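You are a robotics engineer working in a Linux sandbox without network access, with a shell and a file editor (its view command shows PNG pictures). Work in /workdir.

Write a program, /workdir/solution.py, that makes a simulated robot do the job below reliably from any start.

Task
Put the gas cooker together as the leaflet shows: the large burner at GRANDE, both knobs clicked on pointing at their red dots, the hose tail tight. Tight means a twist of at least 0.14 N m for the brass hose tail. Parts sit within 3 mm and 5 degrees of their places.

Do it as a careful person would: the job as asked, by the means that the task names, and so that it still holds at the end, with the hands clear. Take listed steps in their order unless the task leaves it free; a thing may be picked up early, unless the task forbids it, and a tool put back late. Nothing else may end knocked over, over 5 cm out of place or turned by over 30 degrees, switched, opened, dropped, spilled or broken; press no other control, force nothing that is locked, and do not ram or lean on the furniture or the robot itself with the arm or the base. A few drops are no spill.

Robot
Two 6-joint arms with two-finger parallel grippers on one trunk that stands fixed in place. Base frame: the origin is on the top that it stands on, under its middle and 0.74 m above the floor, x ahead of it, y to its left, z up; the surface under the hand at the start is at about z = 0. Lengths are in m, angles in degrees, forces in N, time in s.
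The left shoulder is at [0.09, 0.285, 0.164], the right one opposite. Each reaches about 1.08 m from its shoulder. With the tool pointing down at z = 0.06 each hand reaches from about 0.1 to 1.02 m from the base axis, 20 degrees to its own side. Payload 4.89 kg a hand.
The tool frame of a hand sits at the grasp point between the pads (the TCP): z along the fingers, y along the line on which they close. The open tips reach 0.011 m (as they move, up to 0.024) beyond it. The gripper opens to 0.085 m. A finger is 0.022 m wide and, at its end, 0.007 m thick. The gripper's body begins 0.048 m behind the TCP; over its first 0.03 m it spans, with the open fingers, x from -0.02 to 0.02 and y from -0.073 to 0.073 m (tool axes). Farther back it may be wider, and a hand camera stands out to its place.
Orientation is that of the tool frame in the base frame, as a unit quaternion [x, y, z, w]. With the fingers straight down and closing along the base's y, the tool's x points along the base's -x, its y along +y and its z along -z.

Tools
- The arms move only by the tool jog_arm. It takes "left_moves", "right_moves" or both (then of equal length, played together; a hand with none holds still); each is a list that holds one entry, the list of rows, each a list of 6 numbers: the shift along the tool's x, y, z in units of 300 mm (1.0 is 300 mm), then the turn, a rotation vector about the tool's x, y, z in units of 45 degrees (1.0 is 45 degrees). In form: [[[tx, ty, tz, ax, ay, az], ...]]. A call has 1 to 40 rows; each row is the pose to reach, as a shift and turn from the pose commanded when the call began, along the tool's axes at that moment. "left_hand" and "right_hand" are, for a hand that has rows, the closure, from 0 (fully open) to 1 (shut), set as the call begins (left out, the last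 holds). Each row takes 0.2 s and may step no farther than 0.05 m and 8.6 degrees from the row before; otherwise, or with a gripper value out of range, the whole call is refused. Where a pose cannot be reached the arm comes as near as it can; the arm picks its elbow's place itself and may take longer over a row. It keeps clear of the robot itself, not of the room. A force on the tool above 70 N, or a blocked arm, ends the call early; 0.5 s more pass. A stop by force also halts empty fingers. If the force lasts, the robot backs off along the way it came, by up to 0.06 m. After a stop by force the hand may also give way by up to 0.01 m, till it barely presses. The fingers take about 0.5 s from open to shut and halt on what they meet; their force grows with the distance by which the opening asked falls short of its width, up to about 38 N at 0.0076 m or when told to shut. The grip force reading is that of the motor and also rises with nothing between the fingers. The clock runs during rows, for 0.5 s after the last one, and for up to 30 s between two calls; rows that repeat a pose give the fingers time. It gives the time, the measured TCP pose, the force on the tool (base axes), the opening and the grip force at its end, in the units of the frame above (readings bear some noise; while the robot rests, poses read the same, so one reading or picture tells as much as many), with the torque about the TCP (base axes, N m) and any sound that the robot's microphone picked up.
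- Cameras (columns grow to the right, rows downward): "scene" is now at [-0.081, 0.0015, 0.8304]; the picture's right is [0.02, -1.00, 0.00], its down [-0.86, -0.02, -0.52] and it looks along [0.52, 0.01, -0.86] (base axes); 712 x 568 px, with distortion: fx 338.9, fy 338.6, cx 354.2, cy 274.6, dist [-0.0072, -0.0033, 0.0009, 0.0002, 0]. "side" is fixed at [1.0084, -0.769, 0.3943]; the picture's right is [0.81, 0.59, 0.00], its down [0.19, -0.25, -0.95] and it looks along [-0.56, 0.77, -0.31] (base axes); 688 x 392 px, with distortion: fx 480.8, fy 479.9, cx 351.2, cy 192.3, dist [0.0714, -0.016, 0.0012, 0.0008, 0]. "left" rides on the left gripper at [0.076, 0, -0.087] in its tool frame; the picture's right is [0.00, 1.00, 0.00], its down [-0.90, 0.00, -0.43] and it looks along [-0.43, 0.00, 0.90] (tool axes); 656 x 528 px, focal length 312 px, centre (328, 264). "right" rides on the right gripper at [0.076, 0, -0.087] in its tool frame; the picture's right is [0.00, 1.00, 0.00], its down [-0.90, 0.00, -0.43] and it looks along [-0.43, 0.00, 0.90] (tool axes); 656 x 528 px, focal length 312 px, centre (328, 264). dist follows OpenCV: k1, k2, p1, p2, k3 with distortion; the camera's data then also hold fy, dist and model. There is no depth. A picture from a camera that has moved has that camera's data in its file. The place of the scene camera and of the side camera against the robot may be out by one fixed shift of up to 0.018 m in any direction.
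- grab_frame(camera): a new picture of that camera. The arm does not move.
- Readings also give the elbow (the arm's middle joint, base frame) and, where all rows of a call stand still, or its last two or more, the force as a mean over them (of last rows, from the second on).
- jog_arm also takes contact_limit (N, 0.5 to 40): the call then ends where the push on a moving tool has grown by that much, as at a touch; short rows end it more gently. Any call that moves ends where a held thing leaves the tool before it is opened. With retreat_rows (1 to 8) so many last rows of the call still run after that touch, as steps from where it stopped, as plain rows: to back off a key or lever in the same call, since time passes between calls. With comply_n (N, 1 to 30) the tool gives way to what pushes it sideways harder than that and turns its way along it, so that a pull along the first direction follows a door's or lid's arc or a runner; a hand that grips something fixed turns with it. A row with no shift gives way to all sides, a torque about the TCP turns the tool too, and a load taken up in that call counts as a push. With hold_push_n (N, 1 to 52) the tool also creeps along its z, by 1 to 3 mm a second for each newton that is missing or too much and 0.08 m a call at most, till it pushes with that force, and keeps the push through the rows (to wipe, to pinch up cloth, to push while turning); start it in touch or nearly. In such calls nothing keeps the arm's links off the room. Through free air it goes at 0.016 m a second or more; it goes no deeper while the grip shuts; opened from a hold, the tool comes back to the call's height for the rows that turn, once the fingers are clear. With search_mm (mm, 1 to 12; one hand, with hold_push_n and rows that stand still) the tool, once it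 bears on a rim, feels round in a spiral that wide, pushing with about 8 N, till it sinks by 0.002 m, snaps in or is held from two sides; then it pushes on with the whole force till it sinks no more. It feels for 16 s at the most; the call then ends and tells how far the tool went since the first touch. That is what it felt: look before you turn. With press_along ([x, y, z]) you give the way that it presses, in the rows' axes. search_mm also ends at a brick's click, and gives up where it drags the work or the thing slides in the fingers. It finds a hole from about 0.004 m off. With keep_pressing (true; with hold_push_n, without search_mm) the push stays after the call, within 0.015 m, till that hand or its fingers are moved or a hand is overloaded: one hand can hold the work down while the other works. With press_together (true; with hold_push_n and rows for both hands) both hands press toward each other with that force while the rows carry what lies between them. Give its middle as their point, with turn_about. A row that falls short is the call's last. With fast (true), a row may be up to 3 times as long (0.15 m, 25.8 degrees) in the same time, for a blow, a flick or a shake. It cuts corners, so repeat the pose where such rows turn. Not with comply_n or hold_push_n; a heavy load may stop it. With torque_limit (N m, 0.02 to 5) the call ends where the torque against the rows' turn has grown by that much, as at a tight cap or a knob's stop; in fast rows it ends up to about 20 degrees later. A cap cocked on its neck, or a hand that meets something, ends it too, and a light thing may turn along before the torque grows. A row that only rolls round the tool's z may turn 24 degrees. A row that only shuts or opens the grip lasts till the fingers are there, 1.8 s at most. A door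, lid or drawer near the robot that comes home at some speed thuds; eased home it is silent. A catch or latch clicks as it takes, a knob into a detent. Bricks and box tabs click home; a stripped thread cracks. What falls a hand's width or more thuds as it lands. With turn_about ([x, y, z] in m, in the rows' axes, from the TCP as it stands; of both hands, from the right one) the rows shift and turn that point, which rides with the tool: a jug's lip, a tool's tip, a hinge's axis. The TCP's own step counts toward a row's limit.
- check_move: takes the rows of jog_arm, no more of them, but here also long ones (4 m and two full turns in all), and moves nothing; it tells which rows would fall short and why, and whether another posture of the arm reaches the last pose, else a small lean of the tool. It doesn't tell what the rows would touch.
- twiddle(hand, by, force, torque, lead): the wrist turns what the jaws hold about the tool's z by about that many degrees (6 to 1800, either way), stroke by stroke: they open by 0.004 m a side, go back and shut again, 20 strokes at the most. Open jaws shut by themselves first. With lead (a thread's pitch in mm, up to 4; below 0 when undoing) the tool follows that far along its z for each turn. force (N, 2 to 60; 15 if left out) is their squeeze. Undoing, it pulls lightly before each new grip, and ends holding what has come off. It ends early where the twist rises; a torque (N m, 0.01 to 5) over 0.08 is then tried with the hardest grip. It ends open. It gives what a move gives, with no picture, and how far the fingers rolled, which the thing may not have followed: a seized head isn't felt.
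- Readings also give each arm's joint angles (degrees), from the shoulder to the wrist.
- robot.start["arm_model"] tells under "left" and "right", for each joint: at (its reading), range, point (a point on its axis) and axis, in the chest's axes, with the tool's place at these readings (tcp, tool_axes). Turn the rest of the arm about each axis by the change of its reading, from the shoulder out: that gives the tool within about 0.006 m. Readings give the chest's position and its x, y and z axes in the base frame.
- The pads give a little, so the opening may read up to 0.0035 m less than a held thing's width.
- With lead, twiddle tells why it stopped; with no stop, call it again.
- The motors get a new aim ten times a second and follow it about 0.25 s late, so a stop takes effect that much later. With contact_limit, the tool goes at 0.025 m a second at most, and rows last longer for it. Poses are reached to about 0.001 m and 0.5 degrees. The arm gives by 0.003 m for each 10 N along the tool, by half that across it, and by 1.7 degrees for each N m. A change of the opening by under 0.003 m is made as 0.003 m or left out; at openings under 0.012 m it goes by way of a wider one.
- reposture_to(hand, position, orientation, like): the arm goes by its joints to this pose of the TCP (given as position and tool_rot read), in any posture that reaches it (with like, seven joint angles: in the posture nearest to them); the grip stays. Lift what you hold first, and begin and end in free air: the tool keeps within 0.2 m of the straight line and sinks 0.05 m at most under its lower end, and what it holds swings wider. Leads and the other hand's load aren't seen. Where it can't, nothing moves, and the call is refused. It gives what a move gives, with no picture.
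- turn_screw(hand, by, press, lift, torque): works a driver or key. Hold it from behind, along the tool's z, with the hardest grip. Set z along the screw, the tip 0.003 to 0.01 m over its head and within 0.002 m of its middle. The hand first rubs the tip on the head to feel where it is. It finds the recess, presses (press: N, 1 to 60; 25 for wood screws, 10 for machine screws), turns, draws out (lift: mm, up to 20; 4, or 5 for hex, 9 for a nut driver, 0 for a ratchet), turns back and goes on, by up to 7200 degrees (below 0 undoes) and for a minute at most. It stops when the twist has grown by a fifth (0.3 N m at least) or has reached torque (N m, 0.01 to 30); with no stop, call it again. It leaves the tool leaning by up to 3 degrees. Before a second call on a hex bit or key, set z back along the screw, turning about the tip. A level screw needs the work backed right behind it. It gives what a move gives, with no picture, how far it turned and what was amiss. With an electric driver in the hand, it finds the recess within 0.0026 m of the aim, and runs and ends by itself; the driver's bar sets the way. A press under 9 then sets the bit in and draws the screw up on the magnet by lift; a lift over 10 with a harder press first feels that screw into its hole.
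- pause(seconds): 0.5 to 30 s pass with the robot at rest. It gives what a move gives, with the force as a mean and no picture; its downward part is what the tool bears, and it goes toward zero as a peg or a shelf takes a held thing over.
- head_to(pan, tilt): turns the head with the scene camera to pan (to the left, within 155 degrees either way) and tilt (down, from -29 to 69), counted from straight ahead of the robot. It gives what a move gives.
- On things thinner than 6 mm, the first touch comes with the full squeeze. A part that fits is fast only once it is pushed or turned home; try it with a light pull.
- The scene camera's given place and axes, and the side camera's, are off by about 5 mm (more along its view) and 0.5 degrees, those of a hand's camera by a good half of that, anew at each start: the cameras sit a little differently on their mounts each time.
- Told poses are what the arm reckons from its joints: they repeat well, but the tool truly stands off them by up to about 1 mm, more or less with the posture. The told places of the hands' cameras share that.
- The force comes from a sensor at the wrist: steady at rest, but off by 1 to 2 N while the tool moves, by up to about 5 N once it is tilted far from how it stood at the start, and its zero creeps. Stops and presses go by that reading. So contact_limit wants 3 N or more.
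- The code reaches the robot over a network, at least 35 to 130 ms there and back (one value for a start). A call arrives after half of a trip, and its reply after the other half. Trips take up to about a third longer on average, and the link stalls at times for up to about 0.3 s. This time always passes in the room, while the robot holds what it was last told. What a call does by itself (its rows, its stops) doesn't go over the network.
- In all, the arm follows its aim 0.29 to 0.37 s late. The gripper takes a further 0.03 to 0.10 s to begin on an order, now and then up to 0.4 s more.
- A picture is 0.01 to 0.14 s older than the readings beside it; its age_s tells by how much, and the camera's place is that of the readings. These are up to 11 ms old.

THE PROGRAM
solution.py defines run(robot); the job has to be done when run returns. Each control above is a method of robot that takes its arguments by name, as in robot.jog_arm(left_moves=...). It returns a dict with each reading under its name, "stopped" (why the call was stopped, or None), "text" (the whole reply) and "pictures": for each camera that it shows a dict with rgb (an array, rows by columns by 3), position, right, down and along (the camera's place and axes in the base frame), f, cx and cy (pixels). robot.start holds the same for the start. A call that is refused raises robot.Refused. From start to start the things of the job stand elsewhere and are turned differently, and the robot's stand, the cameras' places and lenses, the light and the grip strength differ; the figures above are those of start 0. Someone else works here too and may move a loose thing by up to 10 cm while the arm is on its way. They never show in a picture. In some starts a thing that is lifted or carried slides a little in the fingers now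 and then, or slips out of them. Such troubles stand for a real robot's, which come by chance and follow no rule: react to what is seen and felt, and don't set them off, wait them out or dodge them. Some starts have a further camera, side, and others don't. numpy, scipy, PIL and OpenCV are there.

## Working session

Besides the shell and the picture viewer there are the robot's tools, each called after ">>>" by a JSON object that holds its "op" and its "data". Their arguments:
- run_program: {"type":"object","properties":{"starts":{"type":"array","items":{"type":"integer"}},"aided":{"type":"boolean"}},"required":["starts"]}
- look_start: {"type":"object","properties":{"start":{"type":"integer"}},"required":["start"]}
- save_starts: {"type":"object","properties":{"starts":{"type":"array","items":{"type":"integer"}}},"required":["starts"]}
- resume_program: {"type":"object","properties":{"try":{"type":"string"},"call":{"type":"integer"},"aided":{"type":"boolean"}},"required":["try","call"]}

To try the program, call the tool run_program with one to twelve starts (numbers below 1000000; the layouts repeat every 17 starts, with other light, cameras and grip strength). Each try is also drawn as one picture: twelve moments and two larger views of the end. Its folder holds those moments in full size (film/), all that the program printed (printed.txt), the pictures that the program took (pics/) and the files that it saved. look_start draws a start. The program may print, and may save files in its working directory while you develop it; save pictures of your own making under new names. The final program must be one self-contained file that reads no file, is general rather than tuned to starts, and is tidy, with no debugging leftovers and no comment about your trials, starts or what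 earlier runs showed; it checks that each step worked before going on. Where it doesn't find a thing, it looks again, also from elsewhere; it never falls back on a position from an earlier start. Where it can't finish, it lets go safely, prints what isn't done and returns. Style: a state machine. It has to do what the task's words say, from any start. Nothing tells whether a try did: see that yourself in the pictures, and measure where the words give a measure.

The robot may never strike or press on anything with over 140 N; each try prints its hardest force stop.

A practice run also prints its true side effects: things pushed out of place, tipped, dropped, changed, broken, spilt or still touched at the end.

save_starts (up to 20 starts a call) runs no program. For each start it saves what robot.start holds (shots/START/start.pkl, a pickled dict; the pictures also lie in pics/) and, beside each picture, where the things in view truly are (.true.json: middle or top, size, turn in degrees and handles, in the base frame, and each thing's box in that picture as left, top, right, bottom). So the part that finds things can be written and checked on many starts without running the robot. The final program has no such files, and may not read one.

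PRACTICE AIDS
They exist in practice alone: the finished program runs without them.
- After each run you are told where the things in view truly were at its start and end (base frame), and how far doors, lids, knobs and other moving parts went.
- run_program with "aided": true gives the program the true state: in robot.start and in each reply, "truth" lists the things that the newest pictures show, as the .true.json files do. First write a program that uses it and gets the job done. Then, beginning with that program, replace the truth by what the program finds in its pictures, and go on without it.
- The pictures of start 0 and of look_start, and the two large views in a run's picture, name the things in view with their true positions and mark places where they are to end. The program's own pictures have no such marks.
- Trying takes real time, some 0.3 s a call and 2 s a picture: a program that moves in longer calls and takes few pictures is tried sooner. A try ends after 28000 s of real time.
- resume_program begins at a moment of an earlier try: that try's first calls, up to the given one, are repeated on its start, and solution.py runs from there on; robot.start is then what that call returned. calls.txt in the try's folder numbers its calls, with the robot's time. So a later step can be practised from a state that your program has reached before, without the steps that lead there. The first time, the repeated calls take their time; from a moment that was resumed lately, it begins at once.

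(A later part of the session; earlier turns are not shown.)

```bash
cd /workdir && cat src/8_task.py
```

```text
# ---------------------------------------------------------------- the job

MAX_ATTEMPTS, MAX_SLIDES = 7, 8
LOOSE_LIMITS = (2.8, 3.0, 4.8, 4.8)  # of each misfit, beyond which a fitted part is set in anew
TAIL_PITCH = 1.25
TAIL_TORQUES = (0.25, 0.25, 0.25, 0.21, 0.18)  # N m; the lower ones are for a grip that slips
SEARCH_POINTS = ((500, 340), (310, 340), (480, 60), (480, 560), (230, 480), (640, 250))
SEEK_POINTS = [np.array([x, y, 0.0]) for x in (310, 530) for y in (-480, -240, 0, 240, 480)]


class State(enum.Enum):
    SURVEY = enum.auto()
    NEXT = enum.auto()
    SLIDE = enum.auto()
    SEEK = enum.auto()
    FIND = enum.auto()
    APPROACH = enum.auto()
    TAKE = enum.auto()
    TURN = enum.auto()
    CARRY = enum.auto()
    SET = enum.auto()
    CLICK = enum.auto()
    SCREW = enum.auto()
    RELEASE = enum.auto()
    CHECK = enum.auto()
    INSPECT = enum.auto()
    RECOVER = enum.auto()
    LEAVE = enum.auto()
    END = enum.auto()


class Assembly:
    """The state machine. Each state is the method of its name, which gives the next state."""

    def __init__(self, robot):
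        self.link, self.scene = Link(robot), Scene()
        self.pilot = Pilot(self.link, self.scene)
        self.part = self.grip = self.origin = None
        self.inspected = self.given_up = False
        self.leaflet_home = None  # its y at the start
        self.slide_by, self.slides, self.troubles = 0.0, 0, 0

    @property
    def hand(self):
        return self.pilot.hand

    def run(self):
        state = State.SURVEY
        while state is not State.END:
            try:
                state = getattr(self, state.name.lower())()
            except Trouble as trouble:
                print(f"{state.name.lower()}{', ' + self.part.name if self.part else ''}: {trouble}")
                self.troubles += 1
                if isinstance(trouble, Dropped):
                    self.lose_load()
                state = State.RECOVER

    # -- finding out where things are

    def survey(self):
        for hand in self.pilot.hands.values():
            self.pilot.use(hand)
            view = self.overlook()
            self.calibrate()
            self.scene.find_leaflet(view)
        self.search()
        self.scene.sort_pairs()
        self.leaflet_home = self.scene.leaflet.pose[1, 3]
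        return State.NEXT

    def overlook(self):
        """Finds the cooker and the leaflet from high above."""
        for x, y in ((450, 30), (520, 60), (410, 90)):
            view = self.pilot.look_at(np.array([x, y * self.hand.side, PLATE_TOP]), 450, yaws=[0])
            if self.scene.find_cooker(view) and self.scene.find_leaflet(view):
                return view
        raise Trouble("the cooker or the leaflet is not to be seen")

    def calibrate(self):
        """Learns how the hand's camera sits on its mount, from close pictures of the cooker."""
        cooker, side = self.scene.cooker, self.hand.side
        near = side * np.sign(cooker.pose[1, 0] or 1)
        aims = [((70 * near, 20), 200, 12, -90), ((45 * near, -50), 170, 24, 0), ((0, 0), 300, -12, 45),
                ((70 * near, 30), 170, 24, 90), ((40 * near, 0), 210, 0, 160)]
        views = [self.pilot.look_at(carried(cooker.pose, np.array([*aim, PLATE_TOP])), distance, slant,
                                    [side * (yaw + more) for more in (0, -20, 20)])
                 for aim, distance, slant, yaw in aims]
        fitted = Thing(COOKER, cooker.pose)
        refine(fitted, views, (5, 5, 0.01, 0.01, 0.01, 1), self.scene.fitted(), (14, 10, 6, 4, 2.5, 1.5, 1.5),
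               mount_slack=(3, 3, 3, 0.4, 0.4, 0.4))
        if match(fitted, views) < 0.4:
            self.hand.camera.mount = np.eye(4)
            raise Trouble("the pictures of the cooker don't agree")
        self.scene.move_cooker(fitted.pose)

    def search(self):
        """Looks over the table, a stretch at a time, till no part is missing."""
        for x, y in SEARCH_POINTS:
            for hand in (self.hand, self.pilot.other(self.hand)):
                if self.scene.missing():
                    self.pilot.use(hand)
                    with contextlib.suppress(NoWay):
                        self.look_over(np.array([x, y * hand.side, 0.0]))

    def look_over(self, point):
        """Looks for missing parts round a point, and from nearer at whatever may be one."""
        scene, side = self.scene, self.hand.side
        view = self.pilot.look_at(point, 400, yaws=[0, 30, -30, 60, -60])
        if scene.trays[side].pose is None:
            scene.find_tray(side, view)
        for doubt in scene.find_missing(view, point, 300, 0.6)[:5]:
            if scene.taker_of(doubt):
                scene.find_missing(self.pilot.look_at(doubt.middle, 180 + doubt.shape.size), doubt.middle, 50, 0.45)
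            if scene.taker_of(doubt):
                scene.mistaken.append((doubt.shape, doubt.middle))

    def seek(self):
        """Looks for a part that may have tumbled, first where it was last, then farther off."""
        part = self.part
        clue = np.array([480.0, 0, 0]) if part.clue is None else part.clue
        part.tumbled = True
        self.scene.mistaken.clear()
        for point in [clue, *sorted(SEEK_POINTS, key=lambda point: norm(point - clue))]:
            with contextlib.suppress(NoWay):
                if self.look_round(np.array([*point[:2], 30]), 320, 170) and self.look_round(part.middle, 180 + part.shape.size, 20):
                    return State.NEXT
        part.attempts += MAX_ATTEMPTS // 2
        raise Trouble("it is not to be seen")

    def look_round(self, point, distance, radius):
        """Looks at a point from three sides. Tells whether the part lies within a radius of it."""
        if point[1] * self.hand.side < -200:
            self.pilot.use(self.pilot.other(self.hand))
        views = [self.pilot.look_at(point, distance, slant, range(yaw - 40, yaw + 41, 20))
                 for yaw, slant in ((0, 0), (80, 25), (-80, 25))]
        return self.scene.find_tumbled(self.part, views, point, radius)

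    # -- one part after the other

    def next(self):
        """Chooses what comes next: the leaflet's next part, or whatever has to make room for it."""
        scene = self.scene
        waiting = [part for part in scene.parts if not (part.fitted or self.given_up)]
        self.part = (scene.missing() + waiting)[0] if waiting else None
        if waiting and not self.part.tumbled:
            self.search()
        if waiting and scene.missing():
            self.part = scene.missing()[0]
            return State.SEEK
        if not (waiting or self.inspected or self.given_up):
            return State.INSPECT
        errands = [Errand(self.pilot, part) for part in waiting]
        self.slide_by = self.choose_slide(errands) if self.slides < MAX_SLIDES else 0
        obstacles = [thing for thing in scene.in_the_way(self.slide_by) if thing in waiting]
        if abs(self.slide_by) > 8 and not obstacles:
            return State.SLIDE
        if not waiting:
            return State.LEAVE
        self.part = (obstacles or waiting)[0]
        _, hand, passes_on = errands[waiting.index(self.part)].best_way(scene.leaflet)
        self.part.stage = scene.free_stage(self.part) if obstacles or passes_on else None
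        self.pilot.use(hand)
        return State.FIND

    def choose_slide(self, errands):
        """How far to slide the leaflet along y: out of the arms' way, and in the end back to where it stood."""
        scene = self.scene
        if not errands:
            back = self.leaflet_home - scene.leaflet.pose[1, 3]
            return back if abs(back) > 22 else 0
        if errands[0].best_way(scene.leaflet)[0] < 5:
            return 0

        def cost(slide):
            leaflet = Thing(LEAFLET, shift(y=slide) @ scene.leaflet.pose)
            obstacles = sum(6 if isinstance(thing, Part) else 1000 for thing in scene.in_the_way(slide))
            costs = [errand.best_way(leaflet)[0] for errand in errands]
            return costs[0] + sum(costs) + obstacles + abs(slide) / 40 + 4 * (slide != 0)

        return min(range(-200, 201, 10), key=cost)

    def slide(self):
        """Takes the leaflet by its upper edge and slides it along the table."""
        self.slides += 1
        leaflet = self.scene.leaflet
        hand, grip = self.pilot.choose_leaflet_grip(self.slide_by)
        self.pilot.use(hand)
        self.pilot.travel(grip @ shift(z=-APPROACH_HEIGHT), LEAFLET_OPENING)
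        hand.settle(grip @ shift(z=-APPROACH_HEIGHT))
        try:
            if hand.straight(grip, stride=4.5, contact_limit=6):
                print("the fingers met the leaflet")
            else:
                hand.grip(0)
                start = hand.tool
                hand.straight(shift(y=self.slide_by) @ start, stride=5, contact_limit=15)
                leaflet.pose = hand.tool @ inv(start) @ leaflet.pose
        finally:
            hand.grip(LEAFLET_OPENING)
            hand.straight(hand.tool @ shift(z=-APPROACH_HEIGHT), stride=15)
        self.overlook()
        return State.NEXT

    def find(self):
        """Takes a close look at the part from above."""
        part = self.part
        view = self.pilot.look_at(part.middle, 150 + part.shape.size)
        if not part.tumbled:
            part.views.clear()
        if not self.scene.sight(part, view):
            self.scene.mistaken.append((part.shape, part.middle))
            part.lose(part.middle)
            raise Trouble("it is not where it was seen")
        self.scene.review(view, part)
        return State.NEXT if self.scene.missing() else State.APPROACH

    def approach(self):
        """Goes to just above the part and looks once more, to see how it lies and that it has not been moved."""
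        part = self.part
        self.grip = self.pilot.choose_grip(part, haste=0.005)
        for _ in range(4):
            if self.grip is None:
                break
            self.pilot.travel(above(part.pose @ self.grip.pose, APPROACH_HEIGHT), self.grip.opening)
            expected = part.middle
            if not self.scene.sight(part, self.hand.look()) or norm(part.middle - expected) > 8:
                raise Trouble("it has been moved")
            if not self.scene.measure(part):
                raise Trouble("the pictures of it don't agree")
            self.grip = self.pilot.choose_grip(part, haste=0.1)
            if self.grip and norm(step_between(self.hand.tool, part.pose @ self.grip.pose)[3:]) < 10:
                return State.TAKE
        raise Trouble("there is no way to take it")

    def take(self):
        part, grip, hand = self.part, self.grip, self.hand
        goal = part.pose @ grip.pose
        part.failed_grips.append(goal)
        hand.settle(above(goal, APPROACH_HEIGHT - 5), grip.opening)
        if hand.straight(goal, stride=4.5, contact_limit=5) and apart(hand.tool, goal) > 1.5:
            raise Trouble("the fingers met something")
        hand.grip(0)
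        if not self.holding():
            hand.grip(grip.opening)
            raise Trouble("the fingers did not close on it")
        x, _, z = step_between(hand.tool, goal)[:3]
        self.pilot.load, self.pilot.hold, self.origin = part, shift(x, 0, z) @ inv(grip.pose), hand.tool
        self.lift()
        part.failed_grips.pop()
        part.views, part.tumbled = [], grip.turning
        return State.TURN if grip.turning else State.CARRY

    def holding(self):
        return max(self.grip.width - 3.5, 2) < self.hand.opening < self.grip.width + 2.5

    def lift(self):
        """Lifts the part a little, or lets go of it if it is held fast."""
        if self.hand.straight(shift(z=20) @ self.hand.tool, stride=5, contact_limit=15):
            self.let_go()
            raise Trouble("it is held fast")

    def let_go(self):
        self.part.pose, self.pilot.load = self.hand.tool @ self.pilot.hold, None
        self.hand.grip(self.grip.width + 10)

    def turn(self):
        """Turns a part as far upright as the arm can, and lets it go on a free spot."""
        part, pilot, hand = self.part, self.pilot, self.hand
        part.attempts += 1
        _, goal = pilot.choose_release(part, pilot.hold, self.grip.width + 10, self.scene.free_spots(part))
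        if goal is None:
            raise Trouble("there is no spot to lay it down")
        pilot.travel(shift(z=25) @ goal)
        hand.straight(goal, stride=4, contact_limit=4)
        self.let_go()
        part.lose(part.middle, tumbled=True)
        hand.straight(shift(z=20) @ hand.tool @ shift(z=-50), stride=8)
        return State.NEXT if part.attempts <= MAX_ATTEMPTS else State.RECOVER

    def carry(self):
        """Brings the part over its place, a little to one side so that the camera sees both."""
        part, pilot = self.part, self.pilot
        _, goal = pilot.choose_setting(part, pilot.hold, self.grip.width + 9)
        if goal is None:
            raise Trouble("its place can't be reached")
        aside = 0 if part.shape in (DISH, SUPPORT) else -22
        pilot.travel(shift(aside * goal[0, 0], aside * goal[1, 0], part.entry + 26) @ goal)
        return State.SET

    def set(self):
        """Sees how the part lies in the fingers and where its place is, and lowers it till it bears."""
        part, pilot, hand, scene = self.part, self.pilot, self.hand, self.scene
        self.link.sounds.clear()
        if not self.holding():
            raise Dropped("it has left the fingers")
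        view = hand.look()
        self.see_hold(view)
        if not scene.follow_cooker([view]):
            self.count_attempt("the cooker is not where it was seen")
            self.overlook()
            return State.CARRY
        if part.base and part.stage is None and not scene.sits(part.base, [view], LOOSE_LIMITS) and not self.confirm(part.base):
            print(f"{part.base.name} has come out of its place")
            part.base.fitted, part.stage = False, scene.free_stage(part)
        if apart(view.tool, hand.tool) > 1:
            return State.CARRY
        seat = scene.seat_of(part)
        twist = yaw_of(inv(seat) @ part.pose)
        goal = seat @ turn(z=twist - (wrapped(twist, part.shape.period) if part.shape.period else 0)) @ inv(pilot.hold)
        hand.settle(shift(z=part.entry + 4) @ goal, stride=12)
        hand.straight(shift(z=-2.5) @ goal, stride=2.5, contact_limit=5)
        fastening = {KNOB: State.CLICK, TAIL: State.SCREW}.get(part.shape) if part.stage is None else None
        allowed = {State.CLICK: 4.0, State.SCREW: 7.2}.get(fastening, 2.5)
        if self.height_left() > allowed:
            hand.press(8, search_mm=3)
        if self.height_left() > allowed:
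            hand.straight(shift(z=part.entry + 15) @ hand.tool, stride=8)
            self.count_attempt("it does not go into its place")
            return State.CARRY
        return fastening or State.RELEASE

    def count_attempt(self, what):
        """Notes that a step has to be made again; every third time the part is laid down for a fresh start."""
        self.part.attempts += 1
        if self.part.attempts % 3 == 0:
            raise Trouble(what)
        print(f"{self.part.name}: {what}")

    def see_hold(self, view):
        """Measures the part's pose in the fingers, where it may have slid or swung."""
        part, pilot, tool = self.part, self.pilot, self.hand.tool
        pads = tool @ shift(z=tip_reach(self.hand.opening) - 4)
        expected = tool @ pilot.hold
        score, best = best_fit([Thing(part.shape, expected)], [view], (0.2, 0.1, 0.2, 0.1, 0.5, 0.1), (), (2.5, 1.5), pads)
        slips = [Thing(part.shape, pads @ shift(z=z) @ turn(y=swing) @ inv(pads) @ expected)
                 for z, swing in itertools.product((0, 3, 6, 9), (0, -7, 7, -14, 14))]
        slip_score, slipped = best_fit(slips, [view], (0.25, 0.2, 3, 0.5, 4, 0.5), (), (5, 3, 1.5), pads)
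        if slip_score > 1.25 * score + 0.03:
            score, best = slip_score, slipped
        if score < 0.12:
            raise Trouble("it is not seen in the fingers")
        part.pose, pilot.hold = best.pose, inv(tool) @ best.pose

    def height_left(self):
        self.part.pose = self.hand.tool @ self.pilot.hold
        return self.scene.misfit(self.part)[1]

    def click(self):
        """Pushes a knob down its spindle, harder and harder, till it snaps home."""
        for force in (20, 32, 42, 52):
            self.hand.press(force)
            if any("snap" in sound or "click" in sound for sound in self.link.sounds):
                return State.RELEASE
        raise Trouble("it did not click")

    def screw(self):
        """Screws the hose tail on till it is tight."""
        for torque in TAIL_TORQUES:
            reply = self.link.call("twiddle", hand=self.hand.name, by=1800, lead=TAIL_PITCH, torque=torque)
            if "rose to the torque asked for" in reply["text"]:
                return State.RELEASE
            if "nothing" in reply["text"]:
                raise Dropped("it has come off the thread")
        raise Trouble("it does not get tight")

    def release(self):
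        self.let_go()
        self.hand.straight(shift(z=APPROACH_HEIGHT) @ self.hand.tool, stride=12)
        return State.CHECK

    def check(self):
        """Sees that the part sits in its place."""
        part, scene = self.part, self.scene
        self.hand.grip(FULL_OPENING)
        views = [self.hand.look()]
        if not ((scene.follow_cooker(views) and scene.sits(part, views)) or self.confirm(part)):
            raise Trouble("it does not sit in its place")
        part.fitted, part.stage, self.inspected = part.stage is None, None, False
        return State.NEXT

    def confirm(self, part):
        """Finds the cooker anew and looks at a part's place from two sides. Tells whether it sits there."""
        self.overlook()
        seat, side = self.scene.seat_of(part), self.hand.side
        views = [self.pilot.look_at(seat[:3, 3], 170 + part.shape.size, 12, [side * (yaw + more) for more in (0, -25, 25)])
                 for yaw in (-40, 70)]
        self.scene.follow_cooker(views)
        return self.scene.sits(part, views, LOOSE_LIMITS)

    def inspect(self):
        """Looks over the finished cooker, for parts that have been shifted since they were set."""
        scene = self.scene
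        views = [self.pilot.look_at(carried(scene.cooker.pose, np.array([x, y, PLATE_TOP])), 260, 6)
                 for x, y in ((95, 50), (0, -50), (-90, 20))]
        scene.follow_cooker(views)
        covered = [part.base for part in scene.parts]
        for part in scene.parts:
            if part not in covered and not (scene.sits(part, views, LOOSE_LIMITS) or self.confirm(part)):
                print(f"{part.name} has come out of its place")
                part.fitted, part.attempts = False, part.attempts + 2
        self.inspected = True
        return State.NEXT

    # -- when something goes wrong, and at the end

    def lose_load(self):
        """Notes that the part has fallen, somewhere on the last stretch of its way."""
        if self.pilot.load:
            here = (self.hand.tool @ self.pilot.hold)[:3, 3]
            back = (self.origin @ self.pilot.hold)[:3, 3] - here
            self.part.lose(here + back * min(0.5, 70 / (norm(back) + 1)), tumbled=True)
        self.pilot.load = None

    def put_back(self):
        """Sets the held part down where it was taken from."""
        if self.hand.opening > self.grip.width + 2.5:
            return self.let_go()
        self.lift()
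        self.pilot.travel(shift(z=30) @ self.origin)
        self.hand.straight(shift(z=-1) @ self.origin, stride=4, contact_limit=4)
        self.let_go()

    def recover(self):
        """Gets the hand empty and clear after a trouble, and gives up if there have been too many."""
        if self.part:
            self.part.attempts += 1
            self.given_up |= self.part.attempts > MAX_ATTEMPTS or self.troubles > 30
        if self.troubles > (3 if self.leaflet_home is None else 40):
            return State.LEAVE
        if self.pilot.load:
            self.put_back()
        if self.hand.tool[2, 3] < 160:
            self.hand.straight(above(self.hand.tool, APPROACH_HEIGHT), stride=10)
        return State.SURVEY if self.leaflet_home is None else State.NEXT

    def leave(self):
        """Lets go, takes the hands away and tells what is not done."""
        for action in (self.put_back if self.pilot.load else None, lambda: self.pilot.use(self.pilot.other(self.hand))):
            try:
                if action:
                    action()
            except Trouble as trouble:
                print(f"while leaving: {trouble}")
        undone = [part.name for part in self.scene.parts if not part.fitted]
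        print("Not done: " + ", ".join(undone) if undone else "The cooker is put together.")
        return State.END


def run(robot):
    Assembly(robot).run()
```

```bash
cd /workdir && cat src/5_parts.py src/6_scene.py
```

```text
# ---------------------------------------------------------------- the parts and how they are taken

LEANS = (0, 8, -8, 15, -15, 22, -22, 30, -30)
ALL_ROUND = range(0, 360, 15)


@dataclass(eq=False)
class Grip:
    pose: np.ndarray  # of the tool, in the part's frame
    width: float
    opening: float
    cost: float
    typical: bool = False  # one of the few that stand for all in rough planning
    turning: bool = False  # only for laying the part down better


def grips(width, heights, azimuths=ALL_ROUND, offsets=((0, 0),), leans=LEANS):
    """Ways to take a part, the plainest first: the finger tips at a height, leaning about the closing line."""
    ways = []
    for height, azimuth, offset, lean, gap in itertools.product(heights, azimuths, offsets, leans, (16, 9)):
        pose = turn(z=azimuth) @ shift(*offset, height) @ DOWN @ turn(y=lean) @ shift(z=-tip_reach(width))
        cost = (lean / 10) ** 2 + 1.5 * abs(height - heights[0]) + 2 * (gap < 16)
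        typical = (height, gap, azimuth % 45) == (heights[0], 16, 0) and abs(lean) in (0, 15)
        ways.append(Grip(pose, width, width + gap, cost, typical))
    return sorted(ways, key=lambda way: way.cost)


def pinches(width, height, azimuths=ALL_ROUND, offsets=((0, 0),)):
    """Where a part can be pinched from whichever side: the width there, and a pose whose y is the closing line."""
    return [(width, turn(z=azimuth) @ shift(*offset, height) @ DOWN) for azimuth in azimuths for offset in offsets]


@dataclass(eq=False)
class Part(Thing):
    name: str = ""
    side: int = CHICO
    seat: np.ndarray = None  # its place, in the cooker's frame
    entry: float = 0.0  # how far above its place it can first touch
    grips: list = None
    pinches: list = None
    base: "Part" = None  # the part that it is set into, if that is not the cooker
    stage: np.ndarray = None  # a spot on the cooker where it is to be set down for the time being
    fitted: bool = False
    tumbled: bool = False  # it may lie in any attitude
    clue: np.ndarray = None  # where to look first, once it is lost
    attempts: int = 0
    failed_grips: list = field(default_factory=list)
    views: list = field(default_factory=list)  # the close pictures that show it as it lies now

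    @property
    def target(self):
        return self.seat if self.stage is None else self.stage

    def lose(self, clue, tumbled=False):
        self.pose, self.clue, self.views = None, clue, []
        self.fitted, self.tumbled = False, self.tumbled or tumbled


def leaflet_steps():
    """The parts in the order of the leaflet, a list for each of its steps."""
    dishes, heads, rings, caps, supports, knobs = [], [], [], [], [], []
    for side, size in ((GRANDE, "large"), (CHICO, "small")):
        r = BURNER_RADIUS[side]

        def part(name, shape, place, height, *details):
            return Part(shape, None, name.format(size), side, shift(*place[side], height), *details)

        def both_sides(radius):
            return (0, radius), (0, -radius)

        dishes.append(part("the {} burner's drip dish", DISH, SOCKET, 66, 8, grips(4.3, (5.5, 7, 8.5), offsets=both_sides(49.9)),
                           pinches(4.3, 9, offsets=both_sides(49.9)) + pinches(32, 3, offsets=both_sides(35.8))))
        heads.append(part("the {} burner head", HEAD[side], SOCKET, 67, 7, grips(2 * r, (11, 14)), pinches(2 * r, 17.5)))
        rings.append(part("the {} flame ring", RING[side], SOCKET, 84, 6, grips(2 * r, (7, 9)), pinches(2 * r, 10), heads[-1]))
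        caps.append(part("the {} burner cap", CAP[side], SOCKET, 93, 6, grips(2 * r + 2, (4.5, 6, 7.5, 9)),
                         pinches(2 * r + 2, 9), rings[-1]))
        supports.append(part("the {} burner's pan support", SUPPORT, SOCKET, 66, 41,
                             grips(5, (44, 46.5), range(45, 360, 90), ((41, 0), (-41, 0))),
                             pinches(6.5, 3.5, [yaw for yaw in ALL_ROUND if yaw % 90 in (0, 15, 75)], both_sides(56.7))))
        knobs.append(part("the {} burner's knob", KNOB, SPINDLE, 68, 11.5, grips(12, (12.3,), (90, -90), leans=(0, 8, -8)),
                          pinches(32, 3.5) + pinches(12, 16, (90, -90))))
    tail = Part(TAIL, None, "the hose tail", CHICO, shift(*INLET, 68), 10, grips(22.8, (3.5, 6), leans=(0,)), pinches(22.8, 7))
    return [dishes, heads[::-1], rings, caps[::-1], supports, knobs, [tail]]


def attitudes(shape, fineness=1):
    """The upright attitudes to try for a shape whose turn is unknown."""
    spacing = 360 if not shape.period else np.degrees(6 / shape.size) / fineness
    return [turn(z=yaw) for yaw in np.arange(0, shape.period or 1, spacing)]



def tumbles(shape, tilts, coarseness=1):
    """Attitudes of a shape between two tilts, each with its middle over the origin and its lowest point at z = 0."""
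    spacing, poses = coarseness * np.clip(np.degrees(11 / shape.size), 10, 15), []
    for tilt in np.arange(*tilts, spacing):
        for x, y, _ in dots(tilt, 0, int(360 * np.sin(np.radians(tilt)) / spacing) + 1):
            for attitude in attitudes(shape, 0.5 / coarseness):
                pose = turn(x, y) @ attitude @ shift(*-shape.middle)
                poses.append(shift(z=-carried(pose, shape.hull)[:, 2].min()) @ pose)
    return poses



# ---------------------------------------------------------------- what stands where

FLAT = (10, 10, 0.01, 0.01, 0.01, 3)  # the slack of a thing that stands on the table
CLOSE = (4, 2.5, 1.5)  # the spans for fitting a thing whose pose is nearly known
STAGES = ((0, 70), (0, -25), (140, -75), (-140, -75))  # free spots on the cooker's plate
PAD_MARGIN, BODY_MARGIN, ARM_MARGIN = 4.0, 10.0, 25.0
TABLE_END, TABLE_HALF_WIDTH = 700.0, 630.0


def crowding(gaps, margin):
    """A cost for the least of some gaps: 0 from the margin on, 16 at a touch."""
    return 16 * max(0.0, 1 - gaps.min() / margin) ** 2


class Scene:
    """The things on the table, as far as they have been found."""

    def __init__(self):
        self.cooker, self.leaflet = Thing(COOKER), Thing(LEAFLET)
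        self.trays = {side: Thing(TRAY) for side in (-1, 1)}
        self.parts = [part for parts in leaflet_steps() for part in parts]
        self.mistaken = []

    def known(self):
        things = [ROOM, self.cooker, self.leaflet, *self.trays.values(), *self.parts]
        return [thing for thing in things if thing.pose is not None]

    def missing(self):
        return [part for part in self.parts if part.pose is None]

    def gaps(self, points, without=None, reach=15.0):
        """How far each point is from the nearest thing, where that is less than reach."""
        gaps = points[:, 2].copy()
        for thing in self.known():
            near = norm(points - thing.pose[:3, 3], axis=1) < thing.shape.size + reach
            if thing is not without and near.any():
                gaps[near] = np.minimum(gaps[near], thing.distance(points[near]))
        return gaps

    def places(self, middle, radius, spacing):
        """Where a loose part could stand near a point: on the table, in a tray or on the cooker."""
        places = grid((middle[0] - radius, middle[0] + radius), (middle[1] - radius, middle[1] + radius), [3], spacing)
        places = places[(norm(places[:, :2] - middle[:2], axis=1) <= radius) & (places[:, 0] < max(TABLE_END, middle[0]))]
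        on_plate = (np.abs(carried(inv(self.cooker.pose), places)[:, :2]) < (180, 110)).all(1)
        places[on_plate, 2] = PLATE_TOP + 1
        return places

    def seat_of(self, part):
        return self.cooker.pose @ part.target

    def misfit(self, part):
        """How far a part is off its place: sideways, in height, in tilt and in turn."""
        off = inv(self.cooker.pose @ part.target) @ part.pose
        twist = wrapped(yaw_of(off), part.shape.period) if part.shape.period else 0.0
        return np.array([norm(off[:2, 3]), off[2, 3], tilt_of(off), twist])

    def free_stage(self, part):
        """The nearest spot on the cooker's plate with room for a part."""
        def awkwardness(stage):
            spot = self.cooker.pose @ stage
            rooms = [apart(spot, other.pose) - other.shape.size for other in self.parts
                     if other is not part and other.pose is not None]
            return max(0, 70 - min(rooms)) + abs(spot[1, 3]) / 30 + abs(spot[0, 3] - 480) / 30

        return min((shift(*spot, PLATE_TOP) for spot in STAGES), key=awkwardness)

    def free_spots(self, part):
        """Level spots with room for a part to be laid down and to topple, the nearest and roomiest first."""
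        radius = part.shape.size + 15
        trays = [tray for tray in self.trays.values() if tray.pose is not None]
        middle = np.mean([thing.pose[1, 3] for thing in (trays if len(trays) == 2 else [self.cooker])])
        spots = self.places(np.array([460.0, middle]), TABLE_HALF_WIDTH, 20)
        margins = np.c_[spots[:, 0] - 110, TABLE_END - spots[:, 0], TABLE_HALF_WIDTH - np.abs(spots[:, 1] - middle)]
        spots = spots[margins.min(1) > radius + 35]
        around = spots[:, None] + np.r_[dots(70, 25, 12), dots(120, 35, 16)]
        cramped = (self.gaps(around.reshape(-1, 3), part) < 15).reshape(len(spots), -1).mean(1)
        costs = norm(spots - part.middle, axis=1) + 600 * cramped + sum(400 * (tray.distance(spots) < 0) for tray in trays)
        room, free = grid((-radius, radius), (-radius, radius), [8], 6), []
        for spot in spots[costs.argsort()]:
            if len(free) < 8 and all(norm(spot - other) > 80 for other in free):
                gaps = self.gaps(spot + room[norm(room, axis=1) < radius], part)
                free += [spot + (0, 0, 8 - gaps.min())] if 4 < gaps.min() and np.ptp(gaps) < 2 else []
        return free

    def in_the_way(self, slide):
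        """The things that the leaflet would meet if it slid so far along y."""
        rim = carried(self.leaflet.pose, np.vstack([frame((-193, 0), (-210, 210), z, 8)[:, :3] for z in (2, 9)]))
        swept = np.vstack([rim + (0, y, 0) for y in np.linspace(0, slide, int(abs(slide) / 10) + 2)])
        return [thing for thing in self.known() if thing is not self.leaflet
                and thing.distance(swept).min() < min(thing.distance(rim).min() - 1, 22 if isinstance(thing, Part) else 4)]

    # -- finding things in pictures

    def find_cooker(self, view):
        if view.camera.white is None:
            plate = view.pixels(carried(inv(view.pose), grid((400, 600), (-200, 200), [PLATE_TOP], 8)))
            colours = sampled(view.image, plate[None])[0]
            view.camera.white = np.median(colours[colours[:, 2] >= np.percentile(colours[:, 2], 65)], axis=0)
        found = scan(COOKER, [view], grid((320, 700), (-320, 320), [0], 8), attitudes(COOKER, 0.4), 8)
        guesses = [Thing(COOKER, pose @ turn(z=flip)) for pose in found for flip in (0, 180)]
        score, best = best_fit(guesses, [view], FLAT, self.fitted(), (10, 6, 3))
        if score > 0.3:
            self.move_cooker(best.pose)
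        return score > 0.3

    def fitted(self):
        return [part for part in self.parts if part.fitted]

    def move_cooker(self, pose):
        for part in self.fitted():
            part.pose = pose @ inv(self.cooker.pose) @ part.pose
        self.cooker.pose = pose

    def follow_cooker(self, views):
        """Brings the cooker's pose up to date from close pictures. Tells whether it is still about there."""
        others = [thing for thing in self.known() if thing is not self.cooker]
        if sum(len(view.edges_seen(self.cooker, others)) for view in views) < 1.5 * FEWEST_EDGES:
            return True
        score, cooker = best_fit([Thing(COOKER, self.cooker.pose)], views, (1.5, 1.5, 0.01, 0.01, 0.01, 0.2), others, CLOSE)
        if score > 0.25:
            self.move_cooker(cooker.pose)
        return score > 0.25

    def sits(self, part, views, limits=(2.2, 2.2, 3.5, 3.5)):
        """Measures a part at its place. Tells whether it is there, within the limits of each misfit."""
        others = [thing for thing in self.known() if thing is not part]
        seat = self.seat_of(part)
        guesses = [Thing(part.shape, pose) for pose in (part.pose, seat @ turn(z=yaw_of(inv(seat) @ part.pose)))]
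        score, best = best_fit(guesses, views, (1.5, 1.5, 1.5, 3, 3, 3 if part.shape.period else 0.01), others, CLOSE)
        if score > 0.25:
            part.pose = best.pose
        leeway = (2, 0, 0, 0) if part.shape in (KNOB, TAIL) else 0
        return score > 0.25 and (np.abs(self.misfit(part)) < np.add(limits, leeway)).all()

    def find_fixture(self, thing, view, places, turns):
        """Finds the leaflet or a tray; one that the picture doesn't show well is left as it was."""
        guesses = [Thing(thing.shape, pose) for pose in scan(thing.shape, [view], places, turns, 6)]
        score, best = best_fit(guesses, [view], FLAT, [self.cooker], (8, 5, 3))
        if score > 0.4:
            thing.pose = best.pose
        return score > 0.4

    def find_leaflet(self, view):
        turns = [turn(z=yaw) for yaw in range(-36, 37, 3)]
        return self.find_fixture(self.leaflet, view, grid((160, 420), (-220, 220), [0], 6), turns)

    def find_tray(self, side, view):
        places = grid((330, 640), sorted((120 * side, 600 * side)), [0], 6)
        self.find_fixture(self.trays[side], view, places, attitudes(TRAY, 0.6))

    def is_taken(self, thing, by_other_than=None):
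        """Whether a sighting is really something else that is known to be there."""
        others = [(part.shape, part.middle) for part in self.parts if part.pose is not None and part is not by_other_than]
        others += [(shape, place) for shape, place in self.mistaken if shape is thing.shape]
        buried = self.cooker.distance(thing.middle[None])[0] < -1
        return buried or any(norm(thing.middle - place) < 0.6 * min(shape.size, thing.shape.size, 30) + 8
                             for shape, place in others)

    def sightings(self, shape, view, places, turns, spacing, count):
        """Likely poses of a shape in one picture, with their scores."""
        others = [thing for thing in self.known() if thing.shape is not shape]
        slack = (3, 3, 2, 3, 3, 8 if shape.period else 0.01)
        return [best_fit([Thing(shape, pose)], [view], slack, others, (3, 1.5))
                for pose in scan(shape, [view], places, turns, spacing, count)]

    def taker_of(self, thing):
        """The missing part that a sighting could be, if any."""
        takers = [part for part in self.missing() if part.shape is thing.shape and not self.is_taken(thing)]
        return takers[0] if takers else None

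    def find_missing(self, view, middle, radius, least_score):
        """Takes note of the missing parts that a picture shows clearly. Gives the doubtful sightings, the best first."""
        places, doubts = self.places(middle, radius, 3), []
        sightings = [sighting for shape in {part.shape for part in self.missing()}
                     for sighting in self.sightings(shape, view, places, attitudes(shape), 3, 4)]
        for score, thing in sorted(sightings, key=lambda sighting: -sighting[0]):
            part = self.taker_of(thing)
            if part and score > least_score:
                part.pose = thing.pose
            elif part and score > 0.6 * least_score:
                doubts.append(thing)
        return doubts

    def sort_pairs(self):
        """Gives each burner the dish, support and knob that were laid out with its head."""
        large = [part.pose for part in self.parts if part.pose is not None and part.shape in (HEAD[GRANDE], RING[GRANDE])]
        for shape in {DISH, SUPPORT, KNOB} - {part.shape for part in self.missing()}:
            pair = sorted((part for part in self.parts if part.shape is shape), key=lambda part: part.side)
            poses = sorted((part.pose for part in pair), key=lambda pose: sum(apart(pose, other) for other in large))
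            for part, pose in zip(pair, poses):
                part.pose = pose

    def sight(self, part, view):
        """Finds a part in a close picture: where it was, else round about. Tells whether it is there."""
        part.views.append(view)
        if part.tumbled:
            part.pose = self.likeliest(part, [part], part.views[-5:]).pose
            return self.belief(part, [view], part) > 0.25 * part.shape.size
        x, y, z = part.pose[:3, 3]
        near = grid((x - 9, x + 9), (y - 9, y + 9), [z], 1), [shift(-x, -y, -z) @ part.pose], 1, 1
        wide = self.places(np.array([x, y]), 140, 2), attitudes(part.shape, 1.5), 2, 3
        for search in (near, wide):
            for score, thing in sorted(self.sightings(part.shape, view, *search), key=lambda sighting: -sighting[0]):
                if score > 0.4 and (search is near or not self.is_taken(thing, part)):
                    part.pose = thing.pose
                    return True
        return False

    def belief(self, thing, views, without):
        """The evidence for a pose, made less where the thing would reach into others."""
        sunk = min(self.gaps(carried(thing.pose, thing.shape.hull), without).min() + 2, 0)
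        return evidence(thing, views, [other for other in self.known() if other is not without]) / (1 + (sunk / 4) ** 2)

    def likeliest(self, part, guesses, views):
        """Fits guesses at a part's pose closely, and each of them upside down. Gives the best one."""
        others = [thing for thing in self.known() if thing is not part]
        x, y, z = part.shape.hull.T
        flip = shift(z=2 * np.average(z, weights=(x * x + y * y) ** 2)) @ turn(y=180)
        fits = [polish(Thing(part.shape, guess.pose @ way), views, others)[1] for guess in guesses for way in (np.eye(4), flip)]
        return max(fits, key=lambda fit: self.belief(fit, views, part), default=None)

    def find_tumbled(self, part, views, middle, radius):
        """Finds a part near a point, in any attitude and maybe on top of others. Tells whether it is there."""
        shape, part.pose = part.shape, None
        places = self.places(middle, radius, np.clip(shape.size / 8, 4, 7))
        rough = scan(shape, views, np.r_[places, places + (0, 0, 16)], tumbles(shape, (0, 181), 2 if shape.period else 1), 5, 4)
        near = [self.places(carried(pose, shape.middle), 8 + shape.size / 6, np.clip(shape.size / 12, 2, 5)) + (0, 0, z)
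                for pose in rough for z in (0, 8, 16)]
        guesses = [Thing(shape, pose) for tilt in range(0, 180, 30) if rough
                   for pose in scan(shape, views, np.vstack(near), tumbles(shape, (tilt, tilt + 31)), 4, 3)]
        guesses += [Thing(shape, pose) for pose in rough]
        for guess in guesses:
            refine(guess, views, (5, 5, 5, 10, 10, 15 if shape.period else 0.01), self.known(), (8, 5, 3, 1.5))
        guesses = sorted((guess for guess in guesses if not self.is_taken(guess)), key=lambda guess: -self.belief(guess, views, part))
        best = self.likeliest(part, guesses[:3], views)
        if best and self.belief(best, views, part) > 1.2 * shape.size:
            part.pose, part.views = best.pose, views
        return part.pose is not None

    def measure(self, part):
        """Fits a part, tilt and all, to its close pictures. Tells whether they agree."""
        score, best = polish(part, part.views[-5:], [thing for thing in self.known() if thing is not part])
        part.pose = best.pose
        return score > (0.2 if part.tumbled else 0.35)

    def review(self, view, but):
        """Forgets where loose parts lay that the picture should show and doesn't."""
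        for part in self.parts:
            others = [thing for thing in self.known() if thing is not part]
            if (part is not but and not part.fitted and part.pose is not None and apart(part.pose, but.pose) < 170
                    and len(view.edges_seen(part, others)) > 0.3 * (~part.shape.rounded).sum()
                    and best_fit([Thing(part.shape, part.pose)], [view], (3, 3, 2, 3, 3, 5), others, (6, 3, 1.5))[0] < 0.15):
                part.lose(part.middle)
```

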